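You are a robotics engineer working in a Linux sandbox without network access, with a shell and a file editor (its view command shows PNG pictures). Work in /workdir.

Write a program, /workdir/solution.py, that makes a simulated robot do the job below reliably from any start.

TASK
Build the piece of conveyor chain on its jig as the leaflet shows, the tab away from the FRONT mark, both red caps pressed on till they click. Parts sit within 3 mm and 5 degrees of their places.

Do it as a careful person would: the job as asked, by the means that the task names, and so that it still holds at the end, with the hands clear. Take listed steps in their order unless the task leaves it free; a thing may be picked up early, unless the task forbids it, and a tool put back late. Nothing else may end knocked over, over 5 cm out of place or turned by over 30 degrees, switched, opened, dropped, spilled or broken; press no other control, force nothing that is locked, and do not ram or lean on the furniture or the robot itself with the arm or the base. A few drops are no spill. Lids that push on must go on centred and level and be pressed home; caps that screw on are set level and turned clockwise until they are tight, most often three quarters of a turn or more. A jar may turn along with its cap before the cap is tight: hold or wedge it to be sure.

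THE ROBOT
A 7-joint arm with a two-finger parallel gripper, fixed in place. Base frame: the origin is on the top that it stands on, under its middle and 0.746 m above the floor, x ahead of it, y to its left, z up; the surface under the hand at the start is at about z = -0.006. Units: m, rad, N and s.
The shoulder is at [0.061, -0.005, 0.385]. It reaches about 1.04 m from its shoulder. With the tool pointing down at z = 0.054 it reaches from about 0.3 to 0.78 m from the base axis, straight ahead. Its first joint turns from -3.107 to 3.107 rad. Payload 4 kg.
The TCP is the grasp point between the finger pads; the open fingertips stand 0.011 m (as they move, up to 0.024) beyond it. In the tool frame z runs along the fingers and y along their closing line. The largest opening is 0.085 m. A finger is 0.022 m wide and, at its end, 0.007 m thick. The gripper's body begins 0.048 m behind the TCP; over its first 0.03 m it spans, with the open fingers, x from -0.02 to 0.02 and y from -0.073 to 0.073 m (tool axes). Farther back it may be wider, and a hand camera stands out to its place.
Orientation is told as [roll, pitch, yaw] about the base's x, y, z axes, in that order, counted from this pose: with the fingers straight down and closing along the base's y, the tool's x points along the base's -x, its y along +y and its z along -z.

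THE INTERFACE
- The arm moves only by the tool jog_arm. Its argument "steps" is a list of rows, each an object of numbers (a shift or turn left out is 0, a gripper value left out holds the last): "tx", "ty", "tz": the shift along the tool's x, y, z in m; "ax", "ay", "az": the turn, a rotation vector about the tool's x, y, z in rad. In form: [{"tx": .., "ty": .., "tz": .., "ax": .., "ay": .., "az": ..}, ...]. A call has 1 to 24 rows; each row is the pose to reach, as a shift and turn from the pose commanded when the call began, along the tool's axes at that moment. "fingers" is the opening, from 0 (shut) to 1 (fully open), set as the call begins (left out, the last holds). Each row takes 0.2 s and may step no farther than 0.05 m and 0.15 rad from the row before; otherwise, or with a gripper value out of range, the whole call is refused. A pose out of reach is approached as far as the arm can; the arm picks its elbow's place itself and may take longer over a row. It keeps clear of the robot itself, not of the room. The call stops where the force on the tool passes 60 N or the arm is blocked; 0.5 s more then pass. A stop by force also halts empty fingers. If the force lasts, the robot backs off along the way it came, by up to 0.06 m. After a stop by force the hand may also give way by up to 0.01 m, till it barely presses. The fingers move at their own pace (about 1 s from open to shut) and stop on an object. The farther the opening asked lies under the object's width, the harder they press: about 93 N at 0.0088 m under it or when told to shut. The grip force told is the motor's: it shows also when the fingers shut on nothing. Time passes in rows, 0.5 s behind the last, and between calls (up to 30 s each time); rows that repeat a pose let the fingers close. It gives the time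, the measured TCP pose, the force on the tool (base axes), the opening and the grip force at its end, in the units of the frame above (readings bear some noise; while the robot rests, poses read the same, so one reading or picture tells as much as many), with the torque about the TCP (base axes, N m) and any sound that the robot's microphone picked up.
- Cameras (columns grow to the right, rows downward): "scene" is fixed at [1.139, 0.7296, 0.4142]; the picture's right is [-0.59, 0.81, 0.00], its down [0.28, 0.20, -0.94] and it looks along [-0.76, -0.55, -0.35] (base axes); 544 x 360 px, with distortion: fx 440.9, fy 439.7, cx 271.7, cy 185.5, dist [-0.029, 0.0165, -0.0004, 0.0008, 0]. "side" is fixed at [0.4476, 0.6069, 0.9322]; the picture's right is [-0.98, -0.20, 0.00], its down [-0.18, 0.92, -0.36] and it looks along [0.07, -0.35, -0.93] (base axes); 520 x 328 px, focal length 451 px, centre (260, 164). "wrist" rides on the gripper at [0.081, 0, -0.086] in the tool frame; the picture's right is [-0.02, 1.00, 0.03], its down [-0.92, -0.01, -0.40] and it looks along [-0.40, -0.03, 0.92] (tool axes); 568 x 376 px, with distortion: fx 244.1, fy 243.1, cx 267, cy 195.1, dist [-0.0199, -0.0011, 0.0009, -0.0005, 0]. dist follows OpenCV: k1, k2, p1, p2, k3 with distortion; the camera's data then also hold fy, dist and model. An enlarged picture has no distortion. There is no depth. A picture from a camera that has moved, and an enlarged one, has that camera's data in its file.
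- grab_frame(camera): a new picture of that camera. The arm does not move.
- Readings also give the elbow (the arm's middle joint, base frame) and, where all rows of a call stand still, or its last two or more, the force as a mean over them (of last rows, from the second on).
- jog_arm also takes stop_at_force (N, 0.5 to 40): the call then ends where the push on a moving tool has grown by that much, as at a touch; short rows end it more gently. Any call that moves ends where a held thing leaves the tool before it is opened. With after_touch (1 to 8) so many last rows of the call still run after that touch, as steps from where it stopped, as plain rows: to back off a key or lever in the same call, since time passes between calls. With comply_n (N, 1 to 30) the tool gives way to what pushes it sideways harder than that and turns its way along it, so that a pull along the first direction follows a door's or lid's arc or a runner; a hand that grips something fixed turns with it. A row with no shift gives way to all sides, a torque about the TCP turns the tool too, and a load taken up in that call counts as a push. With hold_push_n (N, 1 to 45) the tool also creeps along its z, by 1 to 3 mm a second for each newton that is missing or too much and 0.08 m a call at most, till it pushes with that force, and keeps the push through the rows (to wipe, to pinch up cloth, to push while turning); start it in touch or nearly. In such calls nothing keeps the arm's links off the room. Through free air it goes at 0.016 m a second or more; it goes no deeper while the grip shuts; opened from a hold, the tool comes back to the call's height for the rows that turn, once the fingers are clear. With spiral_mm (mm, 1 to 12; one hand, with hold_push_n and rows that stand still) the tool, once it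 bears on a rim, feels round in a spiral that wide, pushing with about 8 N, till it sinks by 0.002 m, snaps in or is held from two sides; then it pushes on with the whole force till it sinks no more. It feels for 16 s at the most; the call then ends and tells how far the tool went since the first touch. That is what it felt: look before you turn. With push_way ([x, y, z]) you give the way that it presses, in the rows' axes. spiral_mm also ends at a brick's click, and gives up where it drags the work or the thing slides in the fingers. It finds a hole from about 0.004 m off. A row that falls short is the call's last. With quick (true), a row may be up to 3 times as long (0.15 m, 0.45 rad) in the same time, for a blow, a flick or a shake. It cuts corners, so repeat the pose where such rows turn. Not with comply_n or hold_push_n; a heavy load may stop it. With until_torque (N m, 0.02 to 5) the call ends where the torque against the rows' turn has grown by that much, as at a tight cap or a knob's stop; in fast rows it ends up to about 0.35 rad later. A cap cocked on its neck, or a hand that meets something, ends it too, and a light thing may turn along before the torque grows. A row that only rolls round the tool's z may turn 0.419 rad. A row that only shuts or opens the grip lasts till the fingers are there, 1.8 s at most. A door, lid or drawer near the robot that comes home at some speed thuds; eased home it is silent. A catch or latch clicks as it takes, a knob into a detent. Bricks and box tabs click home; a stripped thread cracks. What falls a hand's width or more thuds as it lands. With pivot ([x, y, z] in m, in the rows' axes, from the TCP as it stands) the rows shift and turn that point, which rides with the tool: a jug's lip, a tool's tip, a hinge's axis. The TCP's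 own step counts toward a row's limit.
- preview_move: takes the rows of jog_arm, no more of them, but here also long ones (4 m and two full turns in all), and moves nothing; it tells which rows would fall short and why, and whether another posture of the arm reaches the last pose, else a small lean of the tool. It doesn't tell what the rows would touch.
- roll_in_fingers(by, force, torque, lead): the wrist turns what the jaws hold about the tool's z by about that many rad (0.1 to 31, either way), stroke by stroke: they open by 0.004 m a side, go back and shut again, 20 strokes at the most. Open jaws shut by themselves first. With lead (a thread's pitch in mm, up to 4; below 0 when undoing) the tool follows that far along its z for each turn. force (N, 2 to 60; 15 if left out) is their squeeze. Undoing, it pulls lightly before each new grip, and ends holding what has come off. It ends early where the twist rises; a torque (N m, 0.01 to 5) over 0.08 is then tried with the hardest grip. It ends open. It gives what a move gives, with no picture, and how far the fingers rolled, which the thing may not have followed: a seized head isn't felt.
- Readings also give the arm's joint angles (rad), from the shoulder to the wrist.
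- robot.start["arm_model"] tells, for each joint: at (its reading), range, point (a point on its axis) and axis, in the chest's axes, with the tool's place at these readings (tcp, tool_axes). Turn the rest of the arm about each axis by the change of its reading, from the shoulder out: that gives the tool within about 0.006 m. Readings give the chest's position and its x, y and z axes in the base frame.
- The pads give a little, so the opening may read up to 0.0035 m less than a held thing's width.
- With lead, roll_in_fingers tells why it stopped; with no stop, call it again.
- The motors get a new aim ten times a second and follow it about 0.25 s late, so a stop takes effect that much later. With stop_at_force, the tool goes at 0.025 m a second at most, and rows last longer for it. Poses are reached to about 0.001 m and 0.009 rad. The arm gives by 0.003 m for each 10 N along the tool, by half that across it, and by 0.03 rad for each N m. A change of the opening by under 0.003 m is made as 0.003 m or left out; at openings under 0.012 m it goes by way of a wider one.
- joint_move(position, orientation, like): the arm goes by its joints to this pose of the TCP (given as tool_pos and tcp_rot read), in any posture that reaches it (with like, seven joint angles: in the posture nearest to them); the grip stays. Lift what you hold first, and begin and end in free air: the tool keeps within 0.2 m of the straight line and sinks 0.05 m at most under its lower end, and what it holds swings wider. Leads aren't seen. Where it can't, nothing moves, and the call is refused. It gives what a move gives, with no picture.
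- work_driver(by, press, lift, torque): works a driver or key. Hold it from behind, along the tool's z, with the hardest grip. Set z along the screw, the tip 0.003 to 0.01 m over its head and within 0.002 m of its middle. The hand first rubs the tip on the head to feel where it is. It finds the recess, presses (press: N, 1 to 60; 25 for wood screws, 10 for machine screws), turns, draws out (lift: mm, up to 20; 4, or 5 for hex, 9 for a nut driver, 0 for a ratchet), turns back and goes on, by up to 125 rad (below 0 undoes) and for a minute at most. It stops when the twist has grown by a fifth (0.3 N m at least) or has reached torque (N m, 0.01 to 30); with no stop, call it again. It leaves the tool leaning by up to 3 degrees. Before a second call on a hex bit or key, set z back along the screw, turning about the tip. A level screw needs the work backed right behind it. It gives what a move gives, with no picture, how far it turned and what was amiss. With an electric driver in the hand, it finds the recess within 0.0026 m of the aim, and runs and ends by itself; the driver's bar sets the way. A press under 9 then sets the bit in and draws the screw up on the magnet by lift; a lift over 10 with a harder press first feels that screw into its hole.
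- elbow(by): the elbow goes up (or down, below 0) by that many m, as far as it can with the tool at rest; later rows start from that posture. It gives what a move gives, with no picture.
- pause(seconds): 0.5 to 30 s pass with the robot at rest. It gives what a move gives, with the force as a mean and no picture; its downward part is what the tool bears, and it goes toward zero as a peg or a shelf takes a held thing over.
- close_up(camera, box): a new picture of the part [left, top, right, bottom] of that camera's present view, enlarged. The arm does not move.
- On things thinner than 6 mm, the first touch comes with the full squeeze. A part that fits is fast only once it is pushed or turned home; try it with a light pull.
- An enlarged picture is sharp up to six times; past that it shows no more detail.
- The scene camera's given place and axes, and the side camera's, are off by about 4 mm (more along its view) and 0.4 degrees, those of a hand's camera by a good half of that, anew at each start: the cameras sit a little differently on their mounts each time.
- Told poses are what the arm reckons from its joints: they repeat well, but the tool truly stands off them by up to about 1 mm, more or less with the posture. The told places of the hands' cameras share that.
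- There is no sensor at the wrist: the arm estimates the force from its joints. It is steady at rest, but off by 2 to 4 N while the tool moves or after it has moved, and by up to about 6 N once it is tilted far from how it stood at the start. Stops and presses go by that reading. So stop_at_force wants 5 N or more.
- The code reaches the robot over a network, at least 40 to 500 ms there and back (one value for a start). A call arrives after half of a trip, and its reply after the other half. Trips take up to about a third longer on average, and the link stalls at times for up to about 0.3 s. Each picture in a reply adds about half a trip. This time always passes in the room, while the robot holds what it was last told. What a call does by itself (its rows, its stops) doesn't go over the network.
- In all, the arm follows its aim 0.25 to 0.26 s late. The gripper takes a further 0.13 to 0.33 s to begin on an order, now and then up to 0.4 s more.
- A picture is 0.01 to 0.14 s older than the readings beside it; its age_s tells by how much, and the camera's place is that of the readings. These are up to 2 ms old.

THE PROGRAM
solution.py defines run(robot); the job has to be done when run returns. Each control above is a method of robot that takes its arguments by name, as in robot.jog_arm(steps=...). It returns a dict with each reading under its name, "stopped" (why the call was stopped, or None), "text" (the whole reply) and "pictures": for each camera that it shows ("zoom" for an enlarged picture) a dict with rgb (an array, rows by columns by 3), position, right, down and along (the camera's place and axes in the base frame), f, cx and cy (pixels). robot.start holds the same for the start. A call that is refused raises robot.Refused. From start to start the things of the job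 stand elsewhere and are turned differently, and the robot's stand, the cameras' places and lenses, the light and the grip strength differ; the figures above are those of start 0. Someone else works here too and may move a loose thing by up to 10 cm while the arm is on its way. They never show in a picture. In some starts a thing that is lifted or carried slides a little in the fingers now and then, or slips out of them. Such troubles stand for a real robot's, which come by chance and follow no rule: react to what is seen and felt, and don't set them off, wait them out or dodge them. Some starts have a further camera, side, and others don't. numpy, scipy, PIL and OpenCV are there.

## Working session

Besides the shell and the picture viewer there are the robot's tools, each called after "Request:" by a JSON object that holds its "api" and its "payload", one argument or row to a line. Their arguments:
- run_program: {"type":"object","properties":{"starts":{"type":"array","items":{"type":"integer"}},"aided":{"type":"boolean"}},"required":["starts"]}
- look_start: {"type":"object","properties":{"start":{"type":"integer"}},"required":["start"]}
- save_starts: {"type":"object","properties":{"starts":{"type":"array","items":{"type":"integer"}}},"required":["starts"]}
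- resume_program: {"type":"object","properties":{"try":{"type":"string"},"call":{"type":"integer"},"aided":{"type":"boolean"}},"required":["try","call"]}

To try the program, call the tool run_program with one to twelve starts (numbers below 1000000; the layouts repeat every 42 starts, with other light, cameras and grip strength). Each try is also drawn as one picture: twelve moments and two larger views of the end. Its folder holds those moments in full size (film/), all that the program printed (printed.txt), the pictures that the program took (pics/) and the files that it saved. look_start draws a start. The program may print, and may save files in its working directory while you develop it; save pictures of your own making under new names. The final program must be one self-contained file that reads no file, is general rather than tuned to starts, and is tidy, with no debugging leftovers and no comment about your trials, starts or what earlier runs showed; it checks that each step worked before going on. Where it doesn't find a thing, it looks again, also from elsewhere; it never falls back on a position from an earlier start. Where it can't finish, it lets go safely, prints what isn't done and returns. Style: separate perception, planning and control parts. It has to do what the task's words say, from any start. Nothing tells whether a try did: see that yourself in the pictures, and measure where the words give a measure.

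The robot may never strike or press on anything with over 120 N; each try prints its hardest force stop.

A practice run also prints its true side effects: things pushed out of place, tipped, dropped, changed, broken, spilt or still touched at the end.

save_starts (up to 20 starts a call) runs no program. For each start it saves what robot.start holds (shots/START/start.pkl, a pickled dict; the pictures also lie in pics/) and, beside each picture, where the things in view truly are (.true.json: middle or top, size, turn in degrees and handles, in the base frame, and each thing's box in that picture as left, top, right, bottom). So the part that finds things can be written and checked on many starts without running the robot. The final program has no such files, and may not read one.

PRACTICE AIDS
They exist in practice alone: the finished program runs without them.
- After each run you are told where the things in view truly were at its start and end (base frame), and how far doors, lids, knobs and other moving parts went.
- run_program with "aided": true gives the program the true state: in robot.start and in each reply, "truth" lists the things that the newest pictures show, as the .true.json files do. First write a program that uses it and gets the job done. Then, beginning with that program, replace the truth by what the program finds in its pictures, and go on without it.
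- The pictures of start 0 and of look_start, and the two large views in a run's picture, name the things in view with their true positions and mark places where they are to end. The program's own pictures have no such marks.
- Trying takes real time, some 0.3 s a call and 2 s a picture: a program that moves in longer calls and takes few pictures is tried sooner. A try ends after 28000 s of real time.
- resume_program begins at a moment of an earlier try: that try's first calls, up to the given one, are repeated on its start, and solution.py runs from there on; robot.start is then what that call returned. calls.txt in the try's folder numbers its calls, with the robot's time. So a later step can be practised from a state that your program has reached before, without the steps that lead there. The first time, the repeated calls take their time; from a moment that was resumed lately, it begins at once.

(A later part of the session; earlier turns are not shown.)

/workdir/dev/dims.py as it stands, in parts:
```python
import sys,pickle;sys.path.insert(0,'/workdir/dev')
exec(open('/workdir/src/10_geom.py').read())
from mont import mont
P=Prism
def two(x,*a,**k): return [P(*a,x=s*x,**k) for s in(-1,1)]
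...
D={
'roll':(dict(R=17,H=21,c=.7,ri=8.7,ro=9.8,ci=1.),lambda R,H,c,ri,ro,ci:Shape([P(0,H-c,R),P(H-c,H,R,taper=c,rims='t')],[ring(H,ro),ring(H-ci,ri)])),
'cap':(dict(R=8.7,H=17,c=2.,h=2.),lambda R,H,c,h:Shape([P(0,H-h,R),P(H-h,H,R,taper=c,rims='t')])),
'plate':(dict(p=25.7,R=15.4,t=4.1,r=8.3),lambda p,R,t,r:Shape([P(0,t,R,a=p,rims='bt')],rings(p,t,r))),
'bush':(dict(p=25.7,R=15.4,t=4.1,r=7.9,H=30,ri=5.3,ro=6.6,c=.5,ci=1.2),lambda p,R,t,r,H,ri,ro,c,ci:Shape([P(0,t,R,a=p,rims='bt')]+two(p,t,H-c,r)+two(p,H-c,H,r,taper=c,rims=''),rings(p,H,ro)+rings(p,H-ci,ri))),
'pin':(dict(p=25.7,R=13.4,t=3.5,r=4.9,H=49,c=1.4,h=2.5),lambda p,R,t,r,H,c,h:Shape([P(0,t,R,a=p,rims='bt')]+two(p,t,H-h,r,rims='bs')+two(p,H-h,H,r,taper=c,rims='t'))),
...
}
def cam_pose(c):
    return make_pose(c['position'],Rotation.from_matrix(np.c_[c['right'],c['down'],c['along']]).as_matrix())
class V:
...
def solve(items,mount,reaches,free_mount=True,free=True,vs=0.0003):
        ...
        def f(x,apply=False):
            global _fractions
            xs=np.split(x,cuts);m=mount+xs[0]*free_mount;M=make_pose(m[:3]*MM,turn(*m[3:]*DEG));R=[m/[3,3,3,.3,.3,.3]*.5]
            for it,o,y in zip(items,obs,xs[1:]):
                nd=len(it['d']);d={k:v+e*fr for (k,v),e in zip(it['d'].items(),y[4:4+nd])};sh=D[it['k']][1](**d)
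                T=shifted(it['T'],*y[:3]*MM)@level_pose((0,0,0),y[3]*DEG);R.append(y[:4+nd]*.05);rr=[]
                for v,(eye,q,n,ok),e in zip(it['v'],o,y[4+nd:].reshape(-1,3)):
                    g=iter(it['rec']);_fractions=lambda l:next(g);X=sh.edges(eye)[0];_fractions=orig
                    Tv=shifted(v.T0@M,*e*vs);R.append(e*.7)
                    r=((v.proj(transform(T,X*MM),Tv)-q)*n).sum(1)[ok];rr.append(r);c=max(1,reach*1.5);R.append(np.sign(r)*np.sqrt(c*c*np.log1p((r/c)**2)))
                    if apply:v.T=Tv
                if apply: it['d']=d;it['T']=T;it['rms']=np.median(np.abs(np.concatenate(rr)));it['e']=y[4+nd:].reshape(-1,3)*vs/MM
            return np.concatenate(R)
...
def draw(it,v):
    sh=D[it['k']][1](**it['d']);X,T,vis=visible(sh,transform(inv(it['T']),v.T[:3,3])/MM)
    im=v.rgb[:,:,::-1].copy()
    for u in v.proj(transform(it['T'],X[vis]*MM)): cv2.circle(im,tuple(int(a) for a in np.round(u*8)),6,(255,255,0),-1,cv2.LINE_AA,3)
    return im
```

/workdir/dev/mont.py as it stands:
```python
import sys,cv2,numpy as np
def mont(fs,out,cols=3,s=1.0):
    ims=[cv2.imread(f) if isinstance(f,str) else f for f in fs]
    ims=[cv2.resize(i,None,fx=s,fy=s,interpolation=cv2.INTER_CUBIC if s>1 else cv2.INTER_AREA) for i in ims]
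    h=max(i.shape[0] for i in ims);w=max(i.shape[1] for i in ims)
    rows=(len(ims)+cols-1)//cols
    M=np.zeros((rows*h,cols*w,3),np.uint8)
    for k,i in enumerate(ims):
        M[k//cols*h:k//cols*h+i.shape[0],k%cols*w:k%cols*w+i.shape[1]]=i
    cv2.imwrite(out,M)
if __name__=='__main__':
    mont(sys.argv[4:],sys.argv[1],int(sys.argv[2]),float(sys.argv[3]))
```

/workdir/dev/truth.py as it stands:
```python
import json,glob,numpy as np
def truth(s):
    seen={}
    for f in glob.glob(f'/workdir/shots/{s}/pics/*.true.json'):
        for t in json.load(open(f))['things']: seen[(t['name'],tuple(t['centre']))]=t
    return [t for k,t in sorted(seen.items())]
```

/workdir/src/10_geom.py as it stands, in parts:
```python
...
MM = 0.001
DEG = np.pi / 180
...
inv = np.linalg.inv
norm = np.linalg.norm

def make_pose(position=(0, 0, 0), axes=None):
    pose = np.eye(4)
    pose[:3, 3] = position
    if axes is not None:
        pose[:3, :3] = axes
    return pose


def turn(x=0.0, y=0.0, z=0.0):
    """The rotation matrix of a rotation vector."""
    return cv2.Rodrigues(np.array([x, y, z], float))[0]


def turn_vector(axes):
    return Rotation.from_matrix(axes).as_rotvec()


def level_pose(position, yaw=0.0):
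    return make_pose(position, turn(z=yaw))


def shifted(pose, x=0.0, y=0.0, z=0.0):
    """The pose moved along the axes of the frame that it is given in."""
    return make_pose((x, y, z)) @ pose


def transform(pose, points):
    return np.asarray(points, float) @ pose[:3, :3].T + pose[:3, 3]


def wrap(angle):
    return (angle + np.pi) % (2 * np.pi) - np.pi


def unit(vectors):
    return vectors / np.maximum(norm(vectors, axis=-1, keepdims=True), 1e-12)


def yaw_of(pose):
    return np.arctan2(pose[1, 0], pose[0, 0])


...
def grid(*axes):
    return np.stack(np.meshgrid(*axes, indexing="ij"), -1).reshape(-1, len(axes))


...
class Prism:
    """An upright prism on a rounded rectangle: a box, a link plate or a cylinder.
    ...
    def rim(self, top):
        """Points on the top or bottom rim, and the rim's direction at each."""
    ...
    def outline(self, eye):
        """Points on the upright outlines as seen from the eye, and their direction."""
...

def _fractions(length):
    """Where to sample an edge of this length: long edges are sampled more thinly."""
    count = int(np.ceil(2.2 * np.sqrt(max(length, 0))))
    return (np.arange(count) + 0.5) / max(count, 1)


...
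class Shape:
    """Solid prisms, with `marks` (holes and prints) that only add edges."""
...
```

View /workdir/pics/a.png

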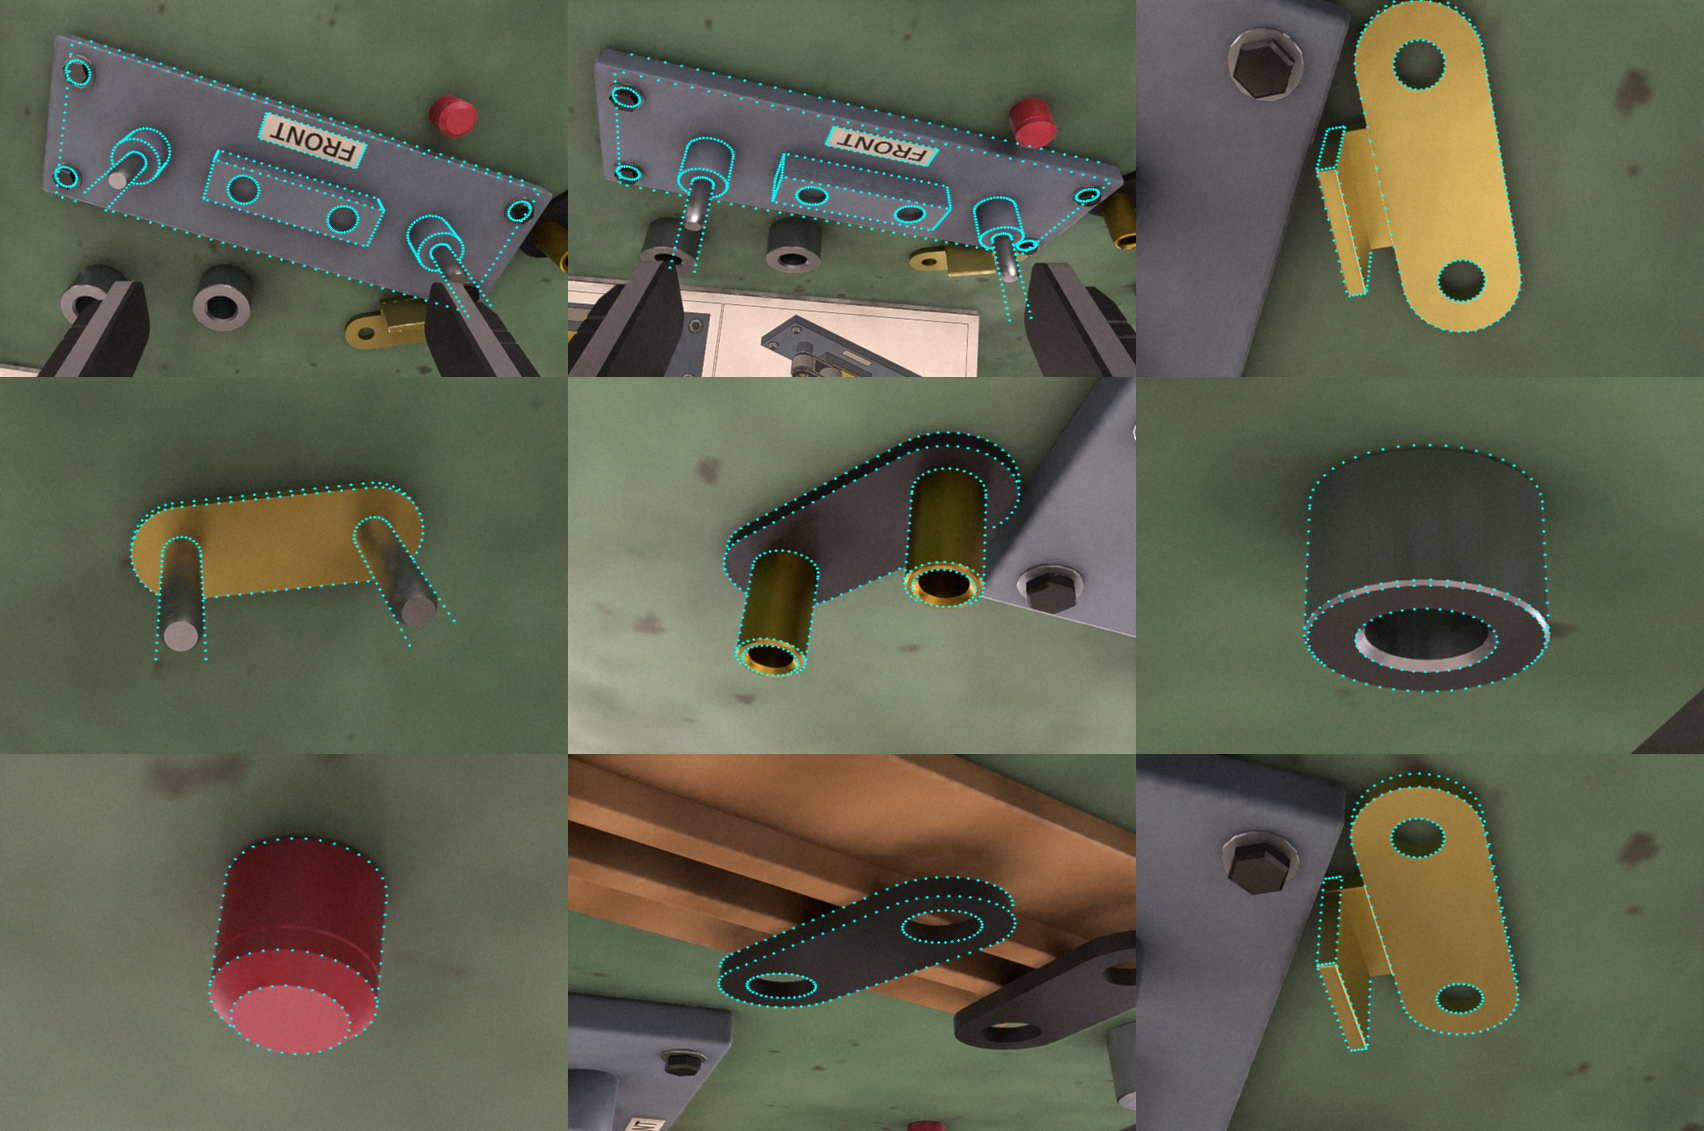

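```bash
cd /workdir/dev; python3 - <<'E'
s=open('dims.py').read()
s=s.replace("d={k:v+e*fr for","d={k:v+e*fr*(k not in it.get('fix',())) for")
s=s.replace("R.append(y[:4+nd]*.05)","R.append(y[:4]*.05);R.append(y[4:4+nd]*.7)")
s=s.replace("def cam_pose","D['rest']=(dict(A=49.5,B=95,t=6,x=11,a=3,b=85,H=16),lambda A,B,t,x,a,b,H:Shape([P(0,t,a=A,b=B)]+two(x,t,H,a=a,b=b)))\ndef cam_pose")
open('dims.py','w').write(s)
E
cat > d2.py <<'E'
from dims import *
items,m=pickle.load(open('/tmp/d1.pkl','rb'))
J,_,pin,_,roll,_,plate=items
J['d'].update(A=128.4,H=52,h=3,c=1.4,t=12.3,zb=26.3,zs=30.6,rw=8.2);J['T'][2,3]=-.0063;J['fix']=['h']
pin['d'].update(H=49,h=3,c=1.4);pin['fix']=['h']
roll['d'].update(ri=8.5,ci=1.3)
solve([J],m,[(2,1),(1.5,1),(1,1),(.6,1)],False)
solve([pin],m,[(1,1),(.6,1),(.4,1)],False)
solve([roll],m,[(.4,1),(.3,1)],False)
L=dict(pickle.load(open('/workdir/runs/002_start0/log.pkl','rb')))
v=V(L['platez']['pictures']['zoom']);v.T=v.T0@make_pose(m[:3]*MM,turn(*m[3:]*DEG))
rest=dict(k='rest',d=dict(D['rest'][0]),T=level_pose([.235,.316,-.0063],160*DEG),v=[v]+plate['v'])
solve([rest],m,[(3,1),(2,1),(1,1),(.6,1)],False)
pickle.dump((items,m),open('/tmp/d2.pkl','wb'))
L=dict(pickle.load(open('/workdir/runs/004_start0/log.pkl','rb')))
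g=lambda n:list(L[n]['pictures'].values())[0]['rgb'][:,:,::-1]
mont([draw(J,J['v'][3]),draw(pin,pin['v'][1]),draw(rest,v),g('f_1'),g('f_0.25'),g('fw_0.25')],'/workdir/pics/a.png',3,1)
E
time python3 d2.py
```

```text
jig [471.89 264.08  -5.16] 178.5 res 0.35 {'A': 127.71, 'B': 40.86, 't': 10.99, 'a': 43.06, 'b': 10.74, 'zb': 25.22, 'p': 25.69, 'rh': 7.45, 'q': 77.12, 'rs': 11.07, 'zs': 29.69, 'r': 5.0, 'H': 52.34, 'c': 1.46, 'h': 3.0, 'bx': 114.94, 'by': 27.88, 'rw': 7.89, 'la': 25.87, 'lb': 6.8, 'ly': -29.82} view dev [0.41 0.25 0.39]
mount [ 1.3  -0.13  1.29  0.25 -0.33  0.08]
pin [742.87 200.27  -2.42] 21.3 res 0.19 {'p': 25.73, 'R': 13.43, 't': 3.74, 'r': 5.11, 'H': 49.26, 'c': 1.49, 'h': 3.0} view dev [0.19 0.14 0.06]
mount [ 1.3  -0.13  1.29  0.25 -0.33  0.08]
roll [325.29 451.11  -6.6 ] 8.4 res 0.29 {'R': 16.91, 'H': 21.35, 'c': 0.54, 'ri': 8.5, 'ro': 9.78, 'ci': 1.3} view dev [0.34 0.22 0.33]
mount [ 1.3  -0.13  1.29  0.25 -0.33  0.08]
rest [234.83 315.64  -6.54] 160.0 res 0.49 {'A': 49.49, 'B': 94.49, 't': 7.37, 'x': 10.9, 'a': 3.8, 'b': 87.19, 'H': 15.67} view dev [0.69 0.73 0.76]
mount [ 1.3  -0.13  1.29  0.25 -0.33  0.08]
real	0m38.680s
user	0m44.699s
sys	0m0.750s
```

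View /workdir/pics/a.png

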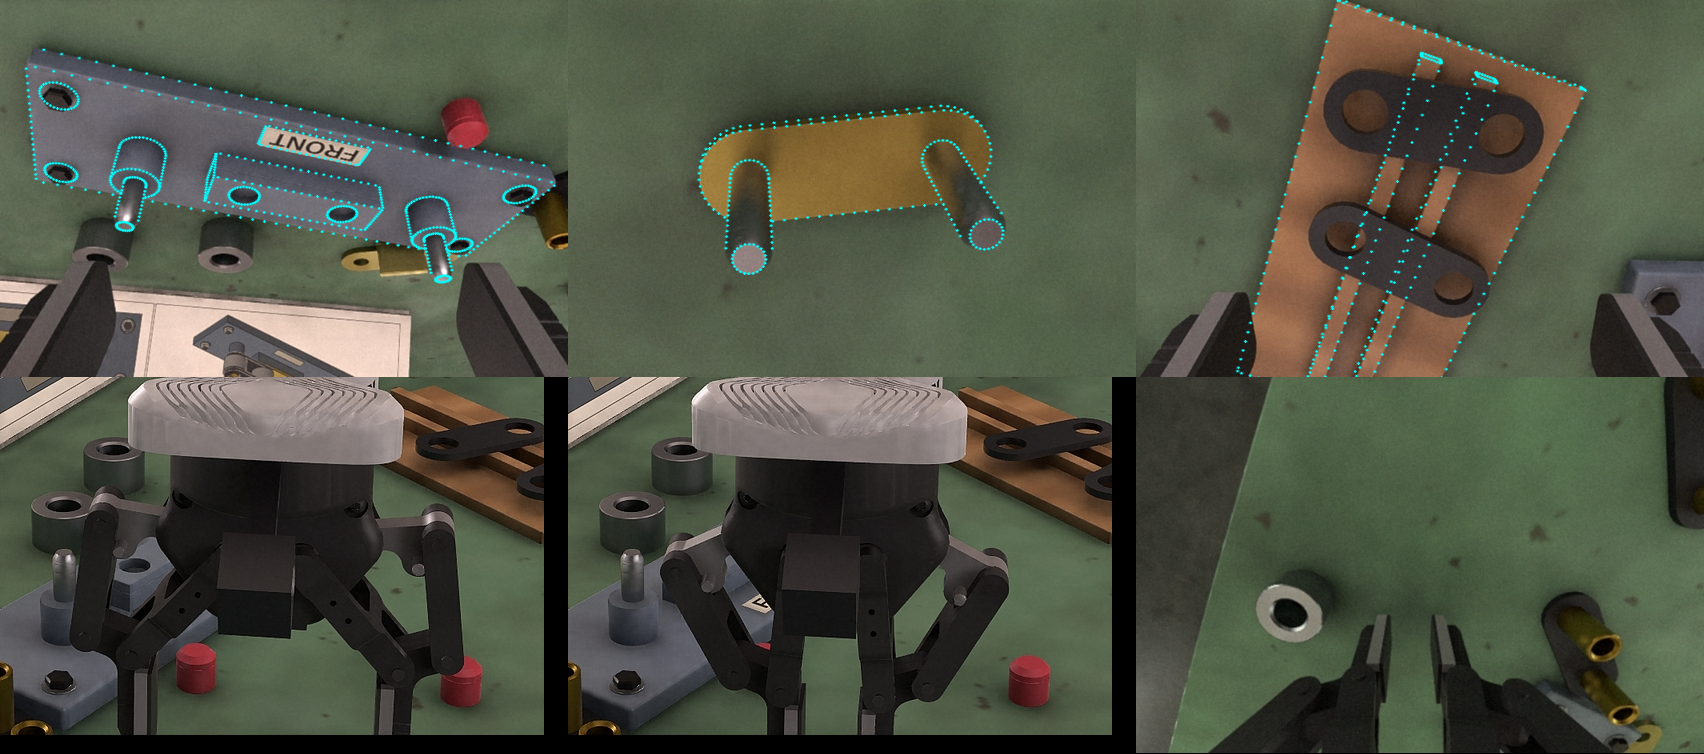

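```bash
cd /workdir; cp src/10_geom.py dev/geom_old.py; sed -i 's#/workdir/src/10_geom.py#/workdir/dev/geom_old.py#' dev/dims.py
python3 - <<'E'
s=open('src/10_geom.py').read()
i=s.index('def _fractions')
s=s[:i].rstrip()+'''

    def skin(self):
        """Points on the faces that are wide enough to show their colour."""
        points, tangents = self.rim(True)
        found = [np.zeros((0, 3))]
        if self.r - self.taper > 5:
            found.append(points[::2] + 3 * np.cross((0, 0, 1), tangents[::2]))
            found.append(found[-1] - (0, 0, self.z1 - self.z0))
        if self.z1 - self.z0 > 10:
            found += [points[::2] - (0, 0, share * (self.z1 - self.z0)) for share in (0.25, 0.75)]
        return np.vstack(found)

    def hides(self, points, eye, margin):
        """Which of the points lie behind the prism (grown by the margin), seen from the eye?"""
        middle = np.array([self.x, self.y, (self.z0 + self.z1) / 2])
        half = np.array([self.a + self.r, self.b + self.r, (self.z1 - self.z0) / 2]) + margin
        rays = eye - points + 1e-9
        low, high = (middle - half - points) / rays, (middle + half - points) / rays
        enter = np.maximum(np.minimum(low, high).max(1), 0)
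        leave = np.minimum(np.maximum(low, high).min(1), 1)
        hidden = leave > enter
        steps = np.linspace(enter[hidden], leave[hidden], 12, axis=1)[:, 1:-1, None]
        hidden[hidden] = (self.distance(points[hidden, None] + steps * rays[hidden, None]) < margin).any(1)
        return hidden


def _fractions(length):
    """Where to sample an edge of this length: long edges are sampled more thinly."""
    count = int(np.ceil(2.2 * np.sqrt(max(length, 0))))
    return (np.arange(count) + 0.5) / max(count, 1)


@dataclass
class Shape:
    """Solid prisms, with `marks` (holes and prints) that only add edges."""
    solids: list
    marks: list = field(default_factory=list)

    def distance(self, points):
        return np.min([solid.distance(points) for solid in self.solids], axis=0)

    def hides(self, points, eye, margin=-0.05):
        return np.any([solid.hides(points, eye, margin) for solid in self.solids], axis=0)

    @cached_property
    def rims(self):
        found = [prism.rim(rim == "t") for prism in self.solids + self.marks for rim in prism.rims if rim != "s"]
        return np.vstack([f[0] for f in found]), np.vstack([f[1] for f in found])

    @cached_property
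    def corners(self):
        """Points on every rim of every solid: their hull is the shape's."""
        return np.vstack([solid.rim(top)[0] for solid in self.solids for top in (False, True)])

    @cached_property
    def skin(self):
        found = [(solid.skin(), solid.colour) for solid in self.solids if solid.colour]
        return np.vstack([f[0] for f in found]), np.concatenate([[f[1]] * len(f[0]) for f in found])

    def visible_edges(self, eye):
        """Points on the edges that face the eye, and the edges' directions."""
        found = [self.rims] + [solid.outline(eye) for solid in self.solids if "s" in solid.rims]
        points, tangents = np.vstack([f[0] for f in found]), np.vstack([f[1] for f in found])
        seen = ~self.hides(points, eye)
        return points[seen], tangents[seen]


@dataclass
class Body:
    """A shape at a pose. `scale` is its true size against the drawn one."""
    shape: Shape
    pose: np.ndarray
    scale: float = 1.0

    @property
    def position(self):
        return self.pose[:3, 3]

    @property
    def corners(self):
        return self.to_world(self.shape.corners)

    def at(self, pose):
        return Body(self.shape, pose, self.scale)

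    def to_world(self, points):
        return transform(self.pose, np.asarray(points, float) * self.scale * MM)

    def to_drawing(self, points):
        return (points - self.position) @ self.pose[:3, :3] / (self.scale * MM)

    def distance(self, points):
        return self.shape.distance(self.to_drawing(points)) * self.scale * MM

    def hides(self, points, eye, margin):
        return self.shape.hides(self.to_drawing(points), self.to_drawing(eye), margin)

'''
open('src/10_geom.py','w').write(s)
E
cat > src/20_shapes.py <<'E'

# =============================================================================
# Shapes (millimetres, for a pitch of 50)
# =============================================================================


def pair(x, *args, **kwargs):
    return [Prism(*args, x=side * x, **kwargs) for side in (-1, 1)]


def rings(xs, heights, r, y=0.0):
    return [Prism(z, z, r, x=x, y=y, rims="t") for x in xs for z in heights]


def link_plate(r, colour):
    return Prism(0, 4, r, a=25, rims="bt", colour=colour)


PIN_LINK = Shape([link_plate(13, "yellow"), *pair(25, -3.8, 0, 6.8, rims=""),
                  *pair(25, 4, 45.1, 4.95, rims="bs"), *pair(25, 45.1, 48.1, 4.95, taper=1.45, rims="t")])
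BUSH_LINK = Shape([link_plate(15, "black"), *pair(25, 4, 28.5, 7.97, colour="yellow"),
                   *pair(25, 28.5, 29.2, 7.97, taper=0.7, rims="")],
                  rings((-25, 25), (29.2,), 6.4))
ROLLER = Shape([Prism(0, 20.3, 16.47), Prism(20.3, 20.8, 16.47, taper=0.5, rims="t", colour="steel")],
               rings((0,), (0, 20.8), 9.52))
INNER_PLATE = Shape([link_plate(15, "black")], rings((-25, 25), (0, 4), 8.25))
TAB_PLATE = Shape([link_plate(13, "yellow"), Prism(0, 23.55, a=13.9, b=1.95, y=20.05),
                   Prism(0, 4.2, a=13.9, b=4, y=16, rims="")],
                  rings((-25, 25), (0, 4), 5.15))
CAP = Shape([Prism(0, 14.3, 8.52, colour="red"), Prism(14.3, 16.85, 8.52, taper=2.5, rims="t", colour="red")])

# The jig's origin is on the bench under its middle; the FRONT label is on its -y side.
JIG_LABEL = Prism(12, 12, a=25.1, b=6.6, y=-29, rims="t")
JIG = Shape([Prism(0, 11.7, a=124.6, b=39.8, rims="t", colour="blue"), Prism(11.7, 25.8, a=42, b=10.5),
             *pair(75, 11.7, 30, 10.8), *pair(75, 30, 49.1, 4.85, rims="bs"),
             *pair(75, 49.1, 52.1, 4.85, taper=1.4, rims="t"),
             *pair(112, 11.7, 17, 5.5, y=27, rims=""), *pair(112, 11.7, 17, 5.5, y=-27, rims="")],
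            [JIG_LABEL, *rings((-25, 25), (25.8,), 7.25),
             *rings((-112, 112), (13,), 7.7, y=27.1), *rings((-112, 112), (13,), 7.7, y=-27.1)])

REST_BOARD, REST_TOP = 7.4, 16.0
REST = Shape([Prism(0, REST_BOARD, a=49.5, b=93, colour="wood"), *pair(10.9, REST_BOARD, REST_TOP, a=3.8, b=86)])

FULL_OPENING = 0.085


def fingertip_depth(opening):
    """How far the fingertips stand beyond the TCP: they swing out as they close."""
    return np.sqrt(0.057 ** 2 - (opening / 2 - 0.005) ** 2) - 0.0324


def hand_shape(opening):
    """Fingers, linkage, palm and camera in the tool frame."""
    inner, tip = opening / 2 / MM, fingertip_depth(opening) / MM
    solids = [Prism(-150, -48, r=20, b=22), Prism(-112, -72, a=18, b=14, x=83)]
    for side in (-1, 1):
        solids += [Prism(tip - 38, tip, a=11, b=3.75, y=side * (inner + 3.75)),
                   Prism(tip - 38, tip - 12, a=7, b=3, y=side * (inner + 10.5)),
                   Prism(-95, tip - 38, a=19, b=15, y=side * (inner + 17))]
    return Shape(solids)

E
cat > src/30_view.py <<'E'

# =============================================================================
# Perception: pictures and edge fitting
# =============================================================================


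def camera_pose(picture):
    axes = np.c_[picture["right"], picture["down"], picture["along"]]
    return make_pose(picture["position"], Rotation.from_matrix(axes).as_matrix())


class View:
    """A picture with its camera. `hand` is the gripper as it stood then."""

    def __init__(self, picture, pose=None, hand=None):
        self.rgb = picture["rgb"]
        self.pose = camera_pose(picture) if pose is None else pose
        self.hand = hand
        self.focal = np.array([picture["f"], picture.get("fy", picture["f"])])
        self.centre = np.array([picture["cx"], picture["cy"]]) - 0.5
        self.size = np.array(self.rgb.shape[1::-1])

    @property
    def eye(self):
        return self.pose[:3, 3]

    @cached_property
    def tones(self):
        """Smoothed log intensities, in which light and colour cast are mere offsets."""
        return cv2.GaussianBlur(np.log(self.rgb.astype(np.float32) + 20), (0, 0), 0.9)

    @cached_property
    def gradients(self):
        return cv2.Sobel(self.tones, -1, 1, 0) / 8, cv2.Sobel(self.tones, -1, 0, 1) / 8

    def project(self, points, pose=None):
        pose = self.pose if pose is None else pose
        local = (points - pose[:3, 3]) @ pose[:3, :3]
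        return local[..., :2] / np.maximum(local[..., 2:], 1e-3) * self.focal + self.centre

    def on_plane(self, pixels, height):
        """Where the pixels' rays meet a level plane."""
        flat = (np.atleast_2d(pixels) - self.centre) / self.focal
        rays = np.c_[flat, np.ones(len(flat))] @ self.pose[:3, :3].T
        return self.eye + rays * (height - self.eye[2]) / np.minimum(rays[:, 2:], -1e-3)

    def pixel_size(self, point):
        """The width of a pixel at the point's distance."""
        return max((point - self.eye) @ self.pose[:3, 2], 0.02) / self.focal[0]

    def sees(self, points, covers=()):
        """Which points are in the frame and behind neither the hand nor one of the covers?"""
        pixels = self.project(points)
        seen = np.all((pixels > 3) & (pixels < self.size - 4), axis=1)
        for body, margin in [(self.hand, 0.8)] * (self.hand is not None) + [(cover, 0.1) for cover in covers]:
            seen[seen] = ~body.hides(points[seen], self.eye, margin)
        return seen

    def edge_normals(self, points, tangents):
        pixels = self.project(points)
        along = unit(self.project(points + 1e-4 * tangents) - pixels)
        return pixels, along[:, ::-1] * (1, -1)

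    def contrast(self, pixels, normals):
        """The change of colour across each edge point (rows) at each of its trial places (columns)."""
        across_x, across_y = (sample(image, pixels) for image in self.gradients)
        normals = normals.astype(np.float32)
        return across_x * normals[:, 0, None, None] + across_y * normals[:, 1, None, None]


def sample(image, pixels):
    return cv2.remap(image, pixels.astype(np.float32), None, cv2.INTER_LINEAR)


@dataclass
class Sighting:
    """Edge points of a drawing, and where one picture shows them."""
    view: View
    points: np.ndarray
    pixels: np.ndarray
    normals: np.ndarray

    def errors(self, body, camera=None):
        return ((self.view.project(body.to_world(self.points), camera) - self.pixels) * self.normals).sum(1)


EDGE_FAINT, EDGE_STRONG = 0.025, 0.12


def expected_edges(view, body, covers=()):
    """The body's edge points (in its drawing) that the view should show, with their directions."""
    points, tangents = body.shape.visible_edges(body.to_drawing(view.eye))
    seen = view.sees(body.to_world(points), covers)
    return points[seen], tangents[seen]


def match_edges(view, body, edges, reach):
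    """Looks across each expected edge, as far as the reach, for the picture's own edge."""
    points, tangents = edges
    pixels, normals = view.edge_normals(body.to_world(points), tangents @ body.pose[:3, :3].T)
    if not len(points):
        return Sighting(view, points, pixels, normals)
    span = max(2, int(np.ceil(reach / view.pixel_size(body.position))))
    steps = np.arange(-span - 1, span + 2)
    line = pixels[:, None] + normals[:, None] * steps[None, :, None]
    beside = 1.5 * normals[:, None, ::-1] * (1, -1)
    strength = norm(sum(view.contrast(line + k * beside, normals) for k in (-1, 0, 1)), axis=2) / 3
    before, here, after = strength[:, :-2], strength[:, 1:-1], strength[:, 2:]
    merit = np.sqrt(np.minimum(here, EDGE_STRONG)) * np.exp(-(steps[1:-1] / span) ** 2)
    merit[(here <= before) | (here < after) | (here < EDGE_FAINT)] = 0
    best = np.arange(len(points)), merit.argmax(1)
    bend = np.minimum(before[best] - 2 * here[best] + after[best], -1e-9)
    offset = steps[1:-1][best[1]] + 0.5 * (before[best] - after[best]) / bend
    found = merit[best] > 0
    return Sighting(view, points[found], (pixels + normals * offset[:, None])[found], normals[found])


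def softened(errors, width):
    """Residuals whose squares give a Cauchy loss."""
    return np.sign(errors) * width * np.sqrt(np.log1p((errors / width) ** 2))


def freedom(x=0.0, y=0.0, z=0.0, roll=0.0, pitch=0.0, yaw=0.0, scale=0.0):
    """How far a fit may stray from its guess: millimetres, degrees and percent."""
    return np.array([x * MM, y * MM, z * MM, roll * DEG, pitch * DEG, yaw * DEG, scale / 100])


def varied(body, change, frame):
    """The body shifted and turned along the frame's axes, about its origin, and rescaled."""
    motion = frame @ make_pose(change[:3], turn(*change[3:6])) @ inv(frame)
    return Body(body.shape, motion @ body.pose, body.scale * (1 + change[6]))


def fit_edges(views, guess, spread, reaches, covers=(), frame=None):
    """Moves the guess till its edges lie on the pictures'. The reaches (mm) narrow step by step."""
    frame = make_pose(guess.position) if frame is None else frame
    basis = np.diag(spread)[:, spread > 0]
    state, body = np.zeros(basis.shape[1]), guess
    for reach in reaches:
        sightings = [match_edges(view, body, expected_edges(view, body, covers), reach * MM) for view in views]
        widths = [max(0.7, 0.3 * reach * MM / view.pixel_size(body.position)) for view in views]

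        def residuals(trial):
            moved = varied(guess, basis @ trial, frame)
            return np.concatenate([3 * trial] + [softened(s.errors(moved), w) / w for s, w in zip(sightings, widths)])

        state = least_squares(residuals, state, method="lm", max_nfev=6 * (len(state) + 1)).x
        body = varied(guess, basis @ state, frame)
    return body


def edge_support(view, body, covers=()):
    """The share of the expected edges that the picture shows just there."""
    edges = expected_edges(view, body, covers)
    tolerance = max(1.0, 0.25 * MM / view.pixel_size(body.position))
    errors = match_edges(view, body, edges, 0.4 * MM).errors(body)
    return np.sum(np.abs(errors) < tolerance) / max(len(edges[0]), 25)


def plan_view(view, centre, half, cell):
    """The picture laid flat on the level plane through the centre: points, tones and what is seen."""
    steps = np.arange(-half, half, cell)
    points = grid(steps, steps, [0.0]) + centre
    shape = len(steps), len(steps)
    tones = sample(view.tones, view.project(points).reshape(*shape, 2))
    return points.reshape(*shape, 3), tones, view.sees(points).reshape(shape)


def greenness(tones):
    return tones[..., 1] - (tones[..., 0] + tones[..., 2]) / 2


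def bench_mask(tones, seen):
    """The green top, as the greener of the two main populations of a plan view."""
    green = greenness(tones)
    level = np.percentile(green[seen], 88)
    return seen & (green > level - np.clip((level - np.percentile(green[seen], 10)) / 2, 0.04, 0.12))


def guess_work_centre(view):
    """The middle of the small things that stand on the green top within reach, or None."""
    points, tones, seen = plan_view(view, (0.0, 0.0, 0.0), 1.0, 0.004)
    distance = norm(points, axis=2)
    top = ndimage.binary_opening(bench_mask(tones, seen & (distance > 0.25) & (distance < 1.0)))
    labels, count = ndimage.label(ndimage.binary_fill_holes(top) & ~top)
    sizes = np.bincount(labels.ravel())
    spots = [points[labels == k].mean(0) for k in range(1, count + 1) if 40 < sizes[k] < 6000]
    weights = [np.sqrt(size) for size in sizes[1:] if 40 < size < 6000]
    return np.average(spots, axis=0, weights=weights) if spots else None


def find_jig(view, centre):
    """The jig in a wide picture: a blue-grey bar amid green that the drawing fits. Or None."""
    cell = 0.005
    points, tones, seen = plan_view(view, (*centre[:2], 0.007), 0.55, cell)
    if seen.sum() < 2000:
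        return None
    top = bench_mask(tones, seen)
    blueness = tones[..., 2] - tones[..., 1]
    blue = seen & ~top & (blueness > np.median(blueness[top]) + 0.1)
    offsets = grid(*[np.arange(-34, 35) * cell / MM] * 2, [5.0])
    candidates = []
    for yaw in np.arange(0, np.pi, 5 * DEG):
        gap = Prism(-999, 999, a=125, b=40).distance(offsets @ turn(z=yaw)).reshape(69, 69)
        inside, around = gap < 0, (gap > 0) & (gap < 30)
        score = (cv2.filter2D(blue.astype(np.float32), -1, inside / inside.sum())
                 * cv2.filter2D(top.astype(np.float32), -1, around / around.sum()))
        where = np.unravel_index(score.argmax(), score.shape)
        candidates.append((score[where], yaw, points[where] - (0, 0, 0.012)))
    fits = []
    for _, yaw, position in sorted(candidates, key=lambda c: -c[0])[:3]:
        guess = facing_label(view, Body(JIG, level_pose(position, yaw), 1.02))
        fits.append(fit_edges([view], guess, freedom(20, 20, yaw=8, scale=6), (10, 8, 6, 4, 3, 2)))
    best = max(fits, key=lambda jig: edge_support(view, jig))
    return best if edge_support(view, best) > 0.5 and max(c[0] for c in candidates) > 0.3 else None


def facing_label(view, jig):
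    """The jig, turned end for end if the bright FRONT label is on its other side."""
    patch = grid(np.linspace(-22, 22, 12), np.linspace(-5, 5, 5) + JIG_LABEL.y, [JIG_LABEL.z1])
    ways = [jig, jig.at(jig.pose @ level_pose((0, 0, 0), np.pi))]
    return max(ways, key=lambda way: sample(view.tones, view.project(way.to_world(patch))[None])[..., 0].mean())

E
cat > build.sh <<'E'
#!/bin/bash
# usage: build.sh [tail files]
cd /workdir; cat src/*.py > dev/lib.py; cat src/*.py "$@" > solution.py; python3 -c "import ast;ast.parse(open('solution.py').read())"
E
chmod +x build.sh; ./build.sh
cat > dev/t1.py <<'E'
from lib import *
from truth import truth
import pickle,time
for s in list(range(20))+list(range(42,62)):
    d=pickle.load(open(f'/workdir/shots/{s}/start.pkl','rb'));t=time.time()
    c=guess_work_centre(View(d['pictures']['scene']))
    v=View(d['pictures']['side']);j=find_jig(v,c)
    if j is None: print(s,c,None);continue
    T=truth(s);loc=np.array([transform(inv(j.pose),t['centre']) for t in T if t['name'] not in('leaflet','link plate rest')])
    ex=[(t['name'][:4],transform(inv(j.pose),t['centre'])[:2].round(2).tolist(),round(wrap(t['yaw']*DEG-yaw_of(j.pose))/DEG),t['size']) for t in T if t['name'] in('leaflet','link plate rest')]
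    print(s,'%.2f'%norm(c-j.position),'r %.2f az %d'%(norm(j.position),np.arctan2(j.position[1],j.position[0])/DEG),'yaw %d s %.3f sup %.2f'%(yaw_of(j.pose)/DEG,j.scale,edge_support(v,j)),*((loc.min(0)[:2].round(2),loc.max(0)[:2].round(2),ex) if s<20 else ()))
E
cd dev; time python3 t1.py
```

```text
0 0.21 r 0.54 az 29 yaw 178 s 1.025 sup 0.70 [-0.28 -0.2 ] [0.23 0.11] [('leaf', [0.03, 0.27], 7, [0.41, 0.188, 0.259]), ('link', [0.23, -0.05], -19, [0.099, 0.19, 0.016])]
1 0.23 r 0.54 az -5 yaw 138 s 1.019 sup 0.68 [-0.26 -0.22] [0.26 0.12] [('leaf', [0.02, 0.28], -5, [0.452, 0.207, 0.286])]
2 0.05 r 0.53 az 24 yaw 47 s 0.985 sup 0.70 [-0.26 -0.15] [0.27 0.19] []
3 0.05 r 0.50 az 32 yaw 176 s 1.013 sup 0.64 [-0.32 -0.21] [0.24 0.11] [('link', [0.21, 0.0], 18, [0.099, 0.182, 0.016])]
4 0.04 r 0.53 az 18 yaw 38 s 0.985 sup 0.63 [-0.21 -0.21] [0.28 0.14] [('leaf', [0.06, 0.3], -6, [0.433, 0.199, 0.274])]
5 0.09 r 0.57 az 65 yaw 84 s 0.976 sup 0.74 [-0.25 -0.22] [0.27 0.09] [('leaf', [0.09, 0.29], -8, [0.431, 0.198, 0.272])]
6 0.06 r 0.54 az 10 yaw 38 s 1.039 sup 0.75 [-0.28 -0.18] [0.24 0.14] []
7 0.06 r 0.59 az 58 yaw 86 s 1.078 sup 0.74 [-0.25 -0.19] [0.26 0.09] []
8 0.09 r 0.49 az 19 yaw 1 s 1.002 sup 0.64 [-0.21 -0.2 ] [0.31 0.11] [('link', [0.25, -0.07], -2, [0.094, 0.186, 0.016])]
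9 0.04 r 0.55 az 29 yaw 178 s 1.066 sup 0.74 [-0.23 -0.2 ] [0.35 0.14] [('link', [0.24, -0.03], 1, [0.099, 0.184, 0.016])]
10 0.18 r 0.54 az -11 yaw -176 s 0.966 sup 0.74 [-0.34 -0.17] [0.26 0.08] [('link', [0.25, -0.06], 4, [0.095, 0.187, 0.016])]
11 0.15 r 0.46 az 15 yaw -179 s 1.025 sup 0.63 [-0.32 -0.21] [0.23 0.11] [('link', [0.23, -0.06], -50, [0.097, 0.19, 0.017])]
12 0.13 r 0.56 az -6 yaw 134 s 0.976 sup 0.60 [-0.25 -0.18] [0.28 0.13] [('link', [0.21, -0.03], -37, [0.099, 0.183, 0.016])]
13 0.03 r 0.56 az 72 yaw -139 s 1.037 sup 0.69 [-0.23 -0.17] [0.25 0.18] [('leaf', [0.05, 0.31], 6, [0.408, 0.187, 0.258])]
14 0.09 r 0.61 az 17 yaw 41 s 0.987 sup 0.70 [-0.28 -0.18] [0.31 0.12] []
15 0.03 r 0.56 az 50 yaw 85 s 1.017 sup 0.66 [-0.32 -0.2 ] [0.27 0.12] [('leaf', [-0.04, 0.3], -4, [0.389, 0.178, 0.246]), ('link', [0.24, 0.03], 21, [0.097, 0.186, 0.016])]
16 0.10 r 0.59 az 16 yaw 39 s 0.993 sup 0.65 [-0.28 -0.22] [0.27 0.1 ] []
17 0.24 r 0.54 az -10 yaw -176 s 0.964 sup 0.71 [-0.26 -0.15] [0.24 0.12] [('leaf', [0.05, 0.3], 1, [0.402, 0.184, 0.254]), ('link', [0.23, -0.08], -30, [0.097, 0.182, 0.016])]
18 0.03 r 0.57 az -11 yaw 140 s 1.050 sup 0.70 [-0.35 -0.18] [0.27 0.08] [('leaf', [-0.01, 0.28], -2, [0.417, 0.191, 0.264])]
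19 0.09 r 0.48 az 60 yaw 83 s 1.002 sup 0.67 [-0.33 -0.22] [0.2  0.08] []
42 0.24 r 0.54 az 29 yaw 178 s 1.025 sup 0.70
43 0.08 r 0.55 az -5 yaw 138 s 1.023 sup 0.69
44 0.07 r 0.52 az 24 yaw 48 s 1.003 sup 0.68
45 0.19 r 0.50 az 32 yaw 176 s 0.998 sup 0.69
46 0.06 r 0.53 az 18 yaw 37 s 0.970 sup 0.69
47 0.06 r 0.57 az 64 yaw 83 s 0.968 sup 0.71
48 0.06 r 0.54 az 10 yaw 38 s 1.033 sup 0.60
49 0.08 r 0.59 az 58 yaw 86 s 1.062 sup 0.67
50 0.08 r 0.49 az 18 yaw 0 s 1.009 sup 0.70
51 0.23 r 0.55 az 28 yaw 178 s 1.076 sup 0.76
52 0.10 r 0.55 az -12 yaw -177 s 0.962 sup 0.70
53 0.13 r 0.46 az 15 yaw 177 s 1.022 sup 0.69
54 0.21 r 0.56 az -5 yaw 134 s 0.981 sup 0.75
55 0.03 r 0.56 az 72 yaw -139 s 1.041 sup 0.63
56 0.10 r 0.60 az 16 yaw 40 s 0.986 sup 0.65
57 0.04 r 0.56 az 51 yaw 85 s 1.010 sup 0.69
58 0.07 r 0.59 az 16 yaw 39 s 0.985 sup 0.64
59 0.09 r 0.54 az -10 yaw -176 s 0.968 sup 0.68
60 0.06 r 0.57 az -11 yaw 140 s 1.079 sup 0.66
61 0.06 r 0.47 az 60 yaw 83 s 0.992 sup 0.69
real	0m14.482s
user	0m18.791s
sys	0m0.379s
```

```bash
cd /workdir; cat > src/50_reach.py <<'E'

# =============================================================================
# Planning
# =============================================================================


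def tool_axes(yaw, lean=(0.0, 0.0)):
    """Fingers down, turned by the yaw, then leaned by a level rotation vector."""
    return turn(*lean) @ turn(z=yaw) @ TOOL_DOWN


def yaw_and_lean(tool):
    axis = np.cross((0, 0, -1), tool[:3, 2])
    lean = unit(axis) * np.arctan2(norm(axis), -tool[2, 2])
    return yaw_of(turn(*-lean) @ tool[:3, :3] @ TOOL_DOWN), lean[:2]


class Reach:
    """What the arm can reach with its elbow up, from the lengths of its links."""

    def __init__(self, start):
        model = start["arm_model"]
        joints = np.array(model["point"])
        self.shoulder = joints[1] + start["chest position"]
        self.upper_arm, self.forearm = norm(joints[3] - joints[1]), norm(joints[5] - joints[3])
        self.hand = norm(model["tcp"] - joints[5])

    def wrist(self, tool):
        return tool[:3, 3] - self.hand * tool[:3, 2]

    def azimuth(self, point):
        return np.arctan2(point[1] - self.shoulder[1], point[0] - self.shoulder[0])

    def twist(self, tool):
        """About the last joint's angle: 0 with the camera on the side away from the robot."""
        return wrap(np.pi + yaw_and_lean(tool)[0] - self.azimuth(self.wrist(tool)))

    def strain(self, tool):
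        """0 for an easy pose, 1 at the edge of what the arm can do, infinite beyond."""
        span = self.wrist(tool) - self.shoulder
        length, longest = norm(span), self.upper_arm + self.forearm
        if not 0.26 < length < longest - 0.007:
            return np.inf
        way = span / length
        up = unit(np.array([0, 0, 1]) - way[2] * way)
        cosine = (length ** 2 + self.forearm ** 2 - self.upper_arm ** 2) / (2 * length * self.forearm)
        bend = np.arccos(np.clip((cosine * way - np.sqrt(1 - cosine ** 2) * up) @ tool[:3, 2], -1, 1))
        if bend > 1.9:
            return np.inf
        return max(0.0, (length - longest + 0.032) / 0.025, (0.30 - length) / 0.04, abs(self.twist(tool)) - 2.3)


def viewpoints(reach, mount, target, distance, yaws, slant=12 * DEG):
    """Reachable tool poses that aim the hand camera at the target, the easiest first.

    The line of sight is slanted that far from the tool's z, toward the fingers.
    """
    in_tool = mount[:3, 3] + distance * np.array([-np.sin(slant), 0, np.cos(slant)])
    outward = turn(z=reach.azimuth(target))[:2, :2] @ (0, -1)
    ranked = []
    for order, yaw in enumerate(yaws):
        for lean in np.arange(-40, 61, 5) * DEG:
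            axes = tool_axes(yaw, lean * outward)
            tool = make_pose(target - axes @ in_tool, axes)
            ranked.append((abs(lean) + 0.2 * reach.strain(tool) + 0.03 * order, tool))
    return [tool for cost, tool in sorted(ranked, key=lambda entry: entry[0]) if np.isfinite(cost)]

E
cat > src/70_arm.py <<'E'

# =============================================================================
# Control: the arm
# =============================================================================


class Trouble(Exception):
    """A step did not work out."""


class Arm:
    """Moves, grips and takes pictures, all in base-frame poses."""

    ROW_KEYS = ("tx", "ty", "tz", "ax", "ay", "az")
    MAX_ROWS = 24

    def __init__(self, robot):
        self.robot = robot
        self.reading = robot.start
        self.reach = Reach(robot.start)
        self.lens = robot.start["pictures"]["wrist"]
        self.told_mount = inv(self.pose) @ camera_pose(self.lens)
        self.mount = self.told_mount

    @property
    def pose(self):
        axes = Rotation.from_euler("xyz", self.reading["tcp_rot"]).as_matrix()
        return make_pose(self.reading["tool_pos"], axes @ TOOL_DOWN)

    @property
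    def opening(self):
        return self.reading["opening"]

    @property
    def force(self):
        return np.array(self.reading["contact_force"])

    def jog(self, poses, origin=None, **options):
        """One call through the poses. Tells whether it ran to its end."""
        steps = [inv(self.pose if origin is None else origin) @ pose for pose in poses]
        rows = [dict(zip(self.ROW_KEYS, np.r_[s[:3, 3], turn_vector(s[:3, :3])].tolist())) for s in steps]
        self.reading = self.robot.jog_arm(steps=rows, **options)
        return not self.reading["stopped"]

    def path(self, start, goal, stride=0.04):
        """Poses along the straight line, eased at both ends, turning the way that the wrist allows."""
        (yaw0, lean0), (yaw1, lean1) = yaw_and_lean(start), yaw_and_lean(goal)
        joints = self.reading["joint angles"]
        wound = joints[6] + joints[4] * np.cos(joints[5])
        twist = wound + wrap(self.reach.twist(start) - wound)
        sweep = wrap(self.reach.azimuth(self.reach.wrist(goal)) - self.reach.azimuth(self.reach.wrist(start)))
        spin = wrap(yaw1 - yaw0)
        overwound = twist + spin - sweep
        if abs(overwound) > np.pi + 0.1 and abs(spin) + abs(sweep) > 0.3:
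            spin -= 2 * np.pi * np.sign(overwound)
        shift = goal[:3, 3] - start[:3, 3]
        count = max(1, int(np.ceil(max(norm(shift) / stride, (abs(spin) + norm(lean1 - lean0)) / 0.14))))
        paces = np.ones(count) if count < 2 else np.r_[0.3, 0.7, np.ones(count - 2), 0.7, 0.3]
        return [make_pose(start[:3, 3] + s * shift, tool_axes(yaw0 + s * spin, lean0 + s * (lean1 - lean0)))
                for s in np.cumsum(paces) / paces.sum()]

    def move(self, goal, stride=0.04, **options):
        """Goes straight to the goal. Tells whether it got there unhindered."""
        origin = self.pose
        poses = self.path(origin, goal, stride) + [goal]
        for first in range(0, len(poses), self.MAX_ROWS):
            batch = poses[first:first + self.MAX_ROWS]
            if not self.jog(batch, origin, **options) or norm(self.pose[:3, 3] - batch[-1][:3, 3]) > 0.012:
                return False
            origin = batch[-1]
        return True

    def settle(self, goal, tolerance=0.25 * MM):
        """Creeps up on the goal till the measured pose agrees with it."""
        for _ in range(4):
            error = inv(self.pose) @ goal
            if norm(error[:3, 3]) < tolerance and norm(turn_vector(error[:3, :3])) < tolerance / 0.05:
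                break
            self.move(goal)

    def set_opening(self, opening):
        self.jog([self.pose] * 3, fingers=float(np.clip(opening / FULL_OPENING, 0, 1)))

    def look(self, points=None, margin=0.0):
        """A picture from the hand camera, enlarged to the points and a margin round them."""
        frame = View(self.lens, self.pose @ self.mount)
        low, high = np.zeros(2), frame.size
        if points is not None:
            flat = np.clip((frame.project(points) - frame.centre) / frame.focal, -1.6, 1.6)
            squared = (flat ** 2).sum(1, keepdims=True)
            pixels = flat * (1 + self.lens.get("dist", [0])[0] * squared) * frame.focal + frame.centre
            extent = np.ptp(pixels, axis=0) + 2 * margin / frame.pixel_size(points.mean(0))
            extent = frame.size * np.clip((extent / frame.size).max(), 1 / 6, 1)
            low = np.clip((pixels.min(0) + pixels.max(0) - extent) / 2, 0, frame.size - extent)
            high = low + extent
        picture = self.robot.close_up(camera="wrist", box=[int(v) for v in (*low, *high)])["pictures"]["zoom"]
        tool = camera_pose(picture) @ inv(self.told_mount)
        return View(picture, tool @ self.mount, Body(hand_shape(self.opening), tool))

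E
cat > dev/collect.py <<'E'
def run(robot):
    import pickle
    arm=Arm(robot);L=dict(told=arm.told_mount)
    def keep(n,v): L[n]=dict(pic=dict(rgb=v.rgb,f=v.focal[0],cx=v.centre[0]+.5,cy=v.centre[1]+.5),tool=v.hand.pose,opening=arm.opening);return v
    def go(T,**k):
        ok=arm.move(T,**k)
        if not ok: print('SHORT',arm.reading['text'])
    try:
        c=guess_work_centre(View(robot.start['pictures']['scene']))
        c=unit(c)*0.55
        go(shifted(arm.pose,z=0.42-arm.pose[2,3]))
        go(viewpoints(arm.reach,arm.mount,c,0.52,[arm.reach.azimuth(c)+np.pi+np.sign(arm.reading['joint angles'][6])*np.pi/2])[0])
        v=keep('over',arm.look());jig=find_jig(v,c);L['jig']=(jig.pose,jig.scale)
        y0=yaw_of(jig.pose)
        for i,x in enumerate((-.33,-.11,.11,.33)):
            P=transform(jig.pose,(x,0,0))
            ys=sorted([y0,y0+np.pi],key=lambda y:abs(arm.reach.twist(make_pose(jig.position,tool_axes(y)))))
            go(viewpoints(arm.reach,arm.mount,P,0.44,ys[:1])[0])
            keep('s%d'%i,arm.look(transform(jig.pose,grid((x-.15,x+.15),(-.25,.25),[0]))))
        ys=sorted([y0+k*np.pi/2 for k in range(4)],key=lambda y:arm.reach.twist(make_pose(jig.position,tool_axes(y))))
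        for i,y in enumerate(ys):
            along=abs(np.cos(y-y0))>.7
            go(viewpoints(arm.reach,arm.mount,jig.position,0.27 if along else 0.19,[y],15*DEG if along else 22*DEG)[0])
            keep('j%d'%i,arm.look(jig.corners,0.012))
        y=min(ys,key=lambda y:abs(arm.reach.twist(make_pose(jig.position,tool_axes(y))))+9*(abs(np.cos(y-y0))<.7))
        T=make_pose(jig.to_world((0,0,110)),tool_axes(y));go(T)
        for i,o in enumerate((0.085,0.04)):
            arm.set_opening(o)
            keep('f%d'%i,arm.look(transform(arm.pose,grid((-.011,.011),(-o/2-.008,o/2+.008),(fingertip_depth(o),fingertip_depth(o)-.038))),.004))
        arm.set_opening(0.0)
        T=make_pose(jig.to_world((0,0,26))+(0,0,.045),tool_axes(y));go(T)
        arm.move(shifted(T,z=-.04),stride=0.002,stop_at_force=6);print(arm.reading['text'])
        arm.jog([arm.pose]*3);print(arm.reading['tool_pos'],arm.force)
        L['touch']=arm.pose
        p=arm.pose;go(shifted(p,z=.03));print('up 30:',(arm.pose-p)[:3,3]/MM)
        for k in range(4):
            go(T);print('settle',((arm.pose-T)[:3,3]/MM).round(2),turn_vector((inv(T)@arm.pose)[:3,:3]).round(4))
    finally: pickle.dump(L,open('log.pkl','wb'))
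E
./build.sh dev/collect.py
```

```text
(no output)
```

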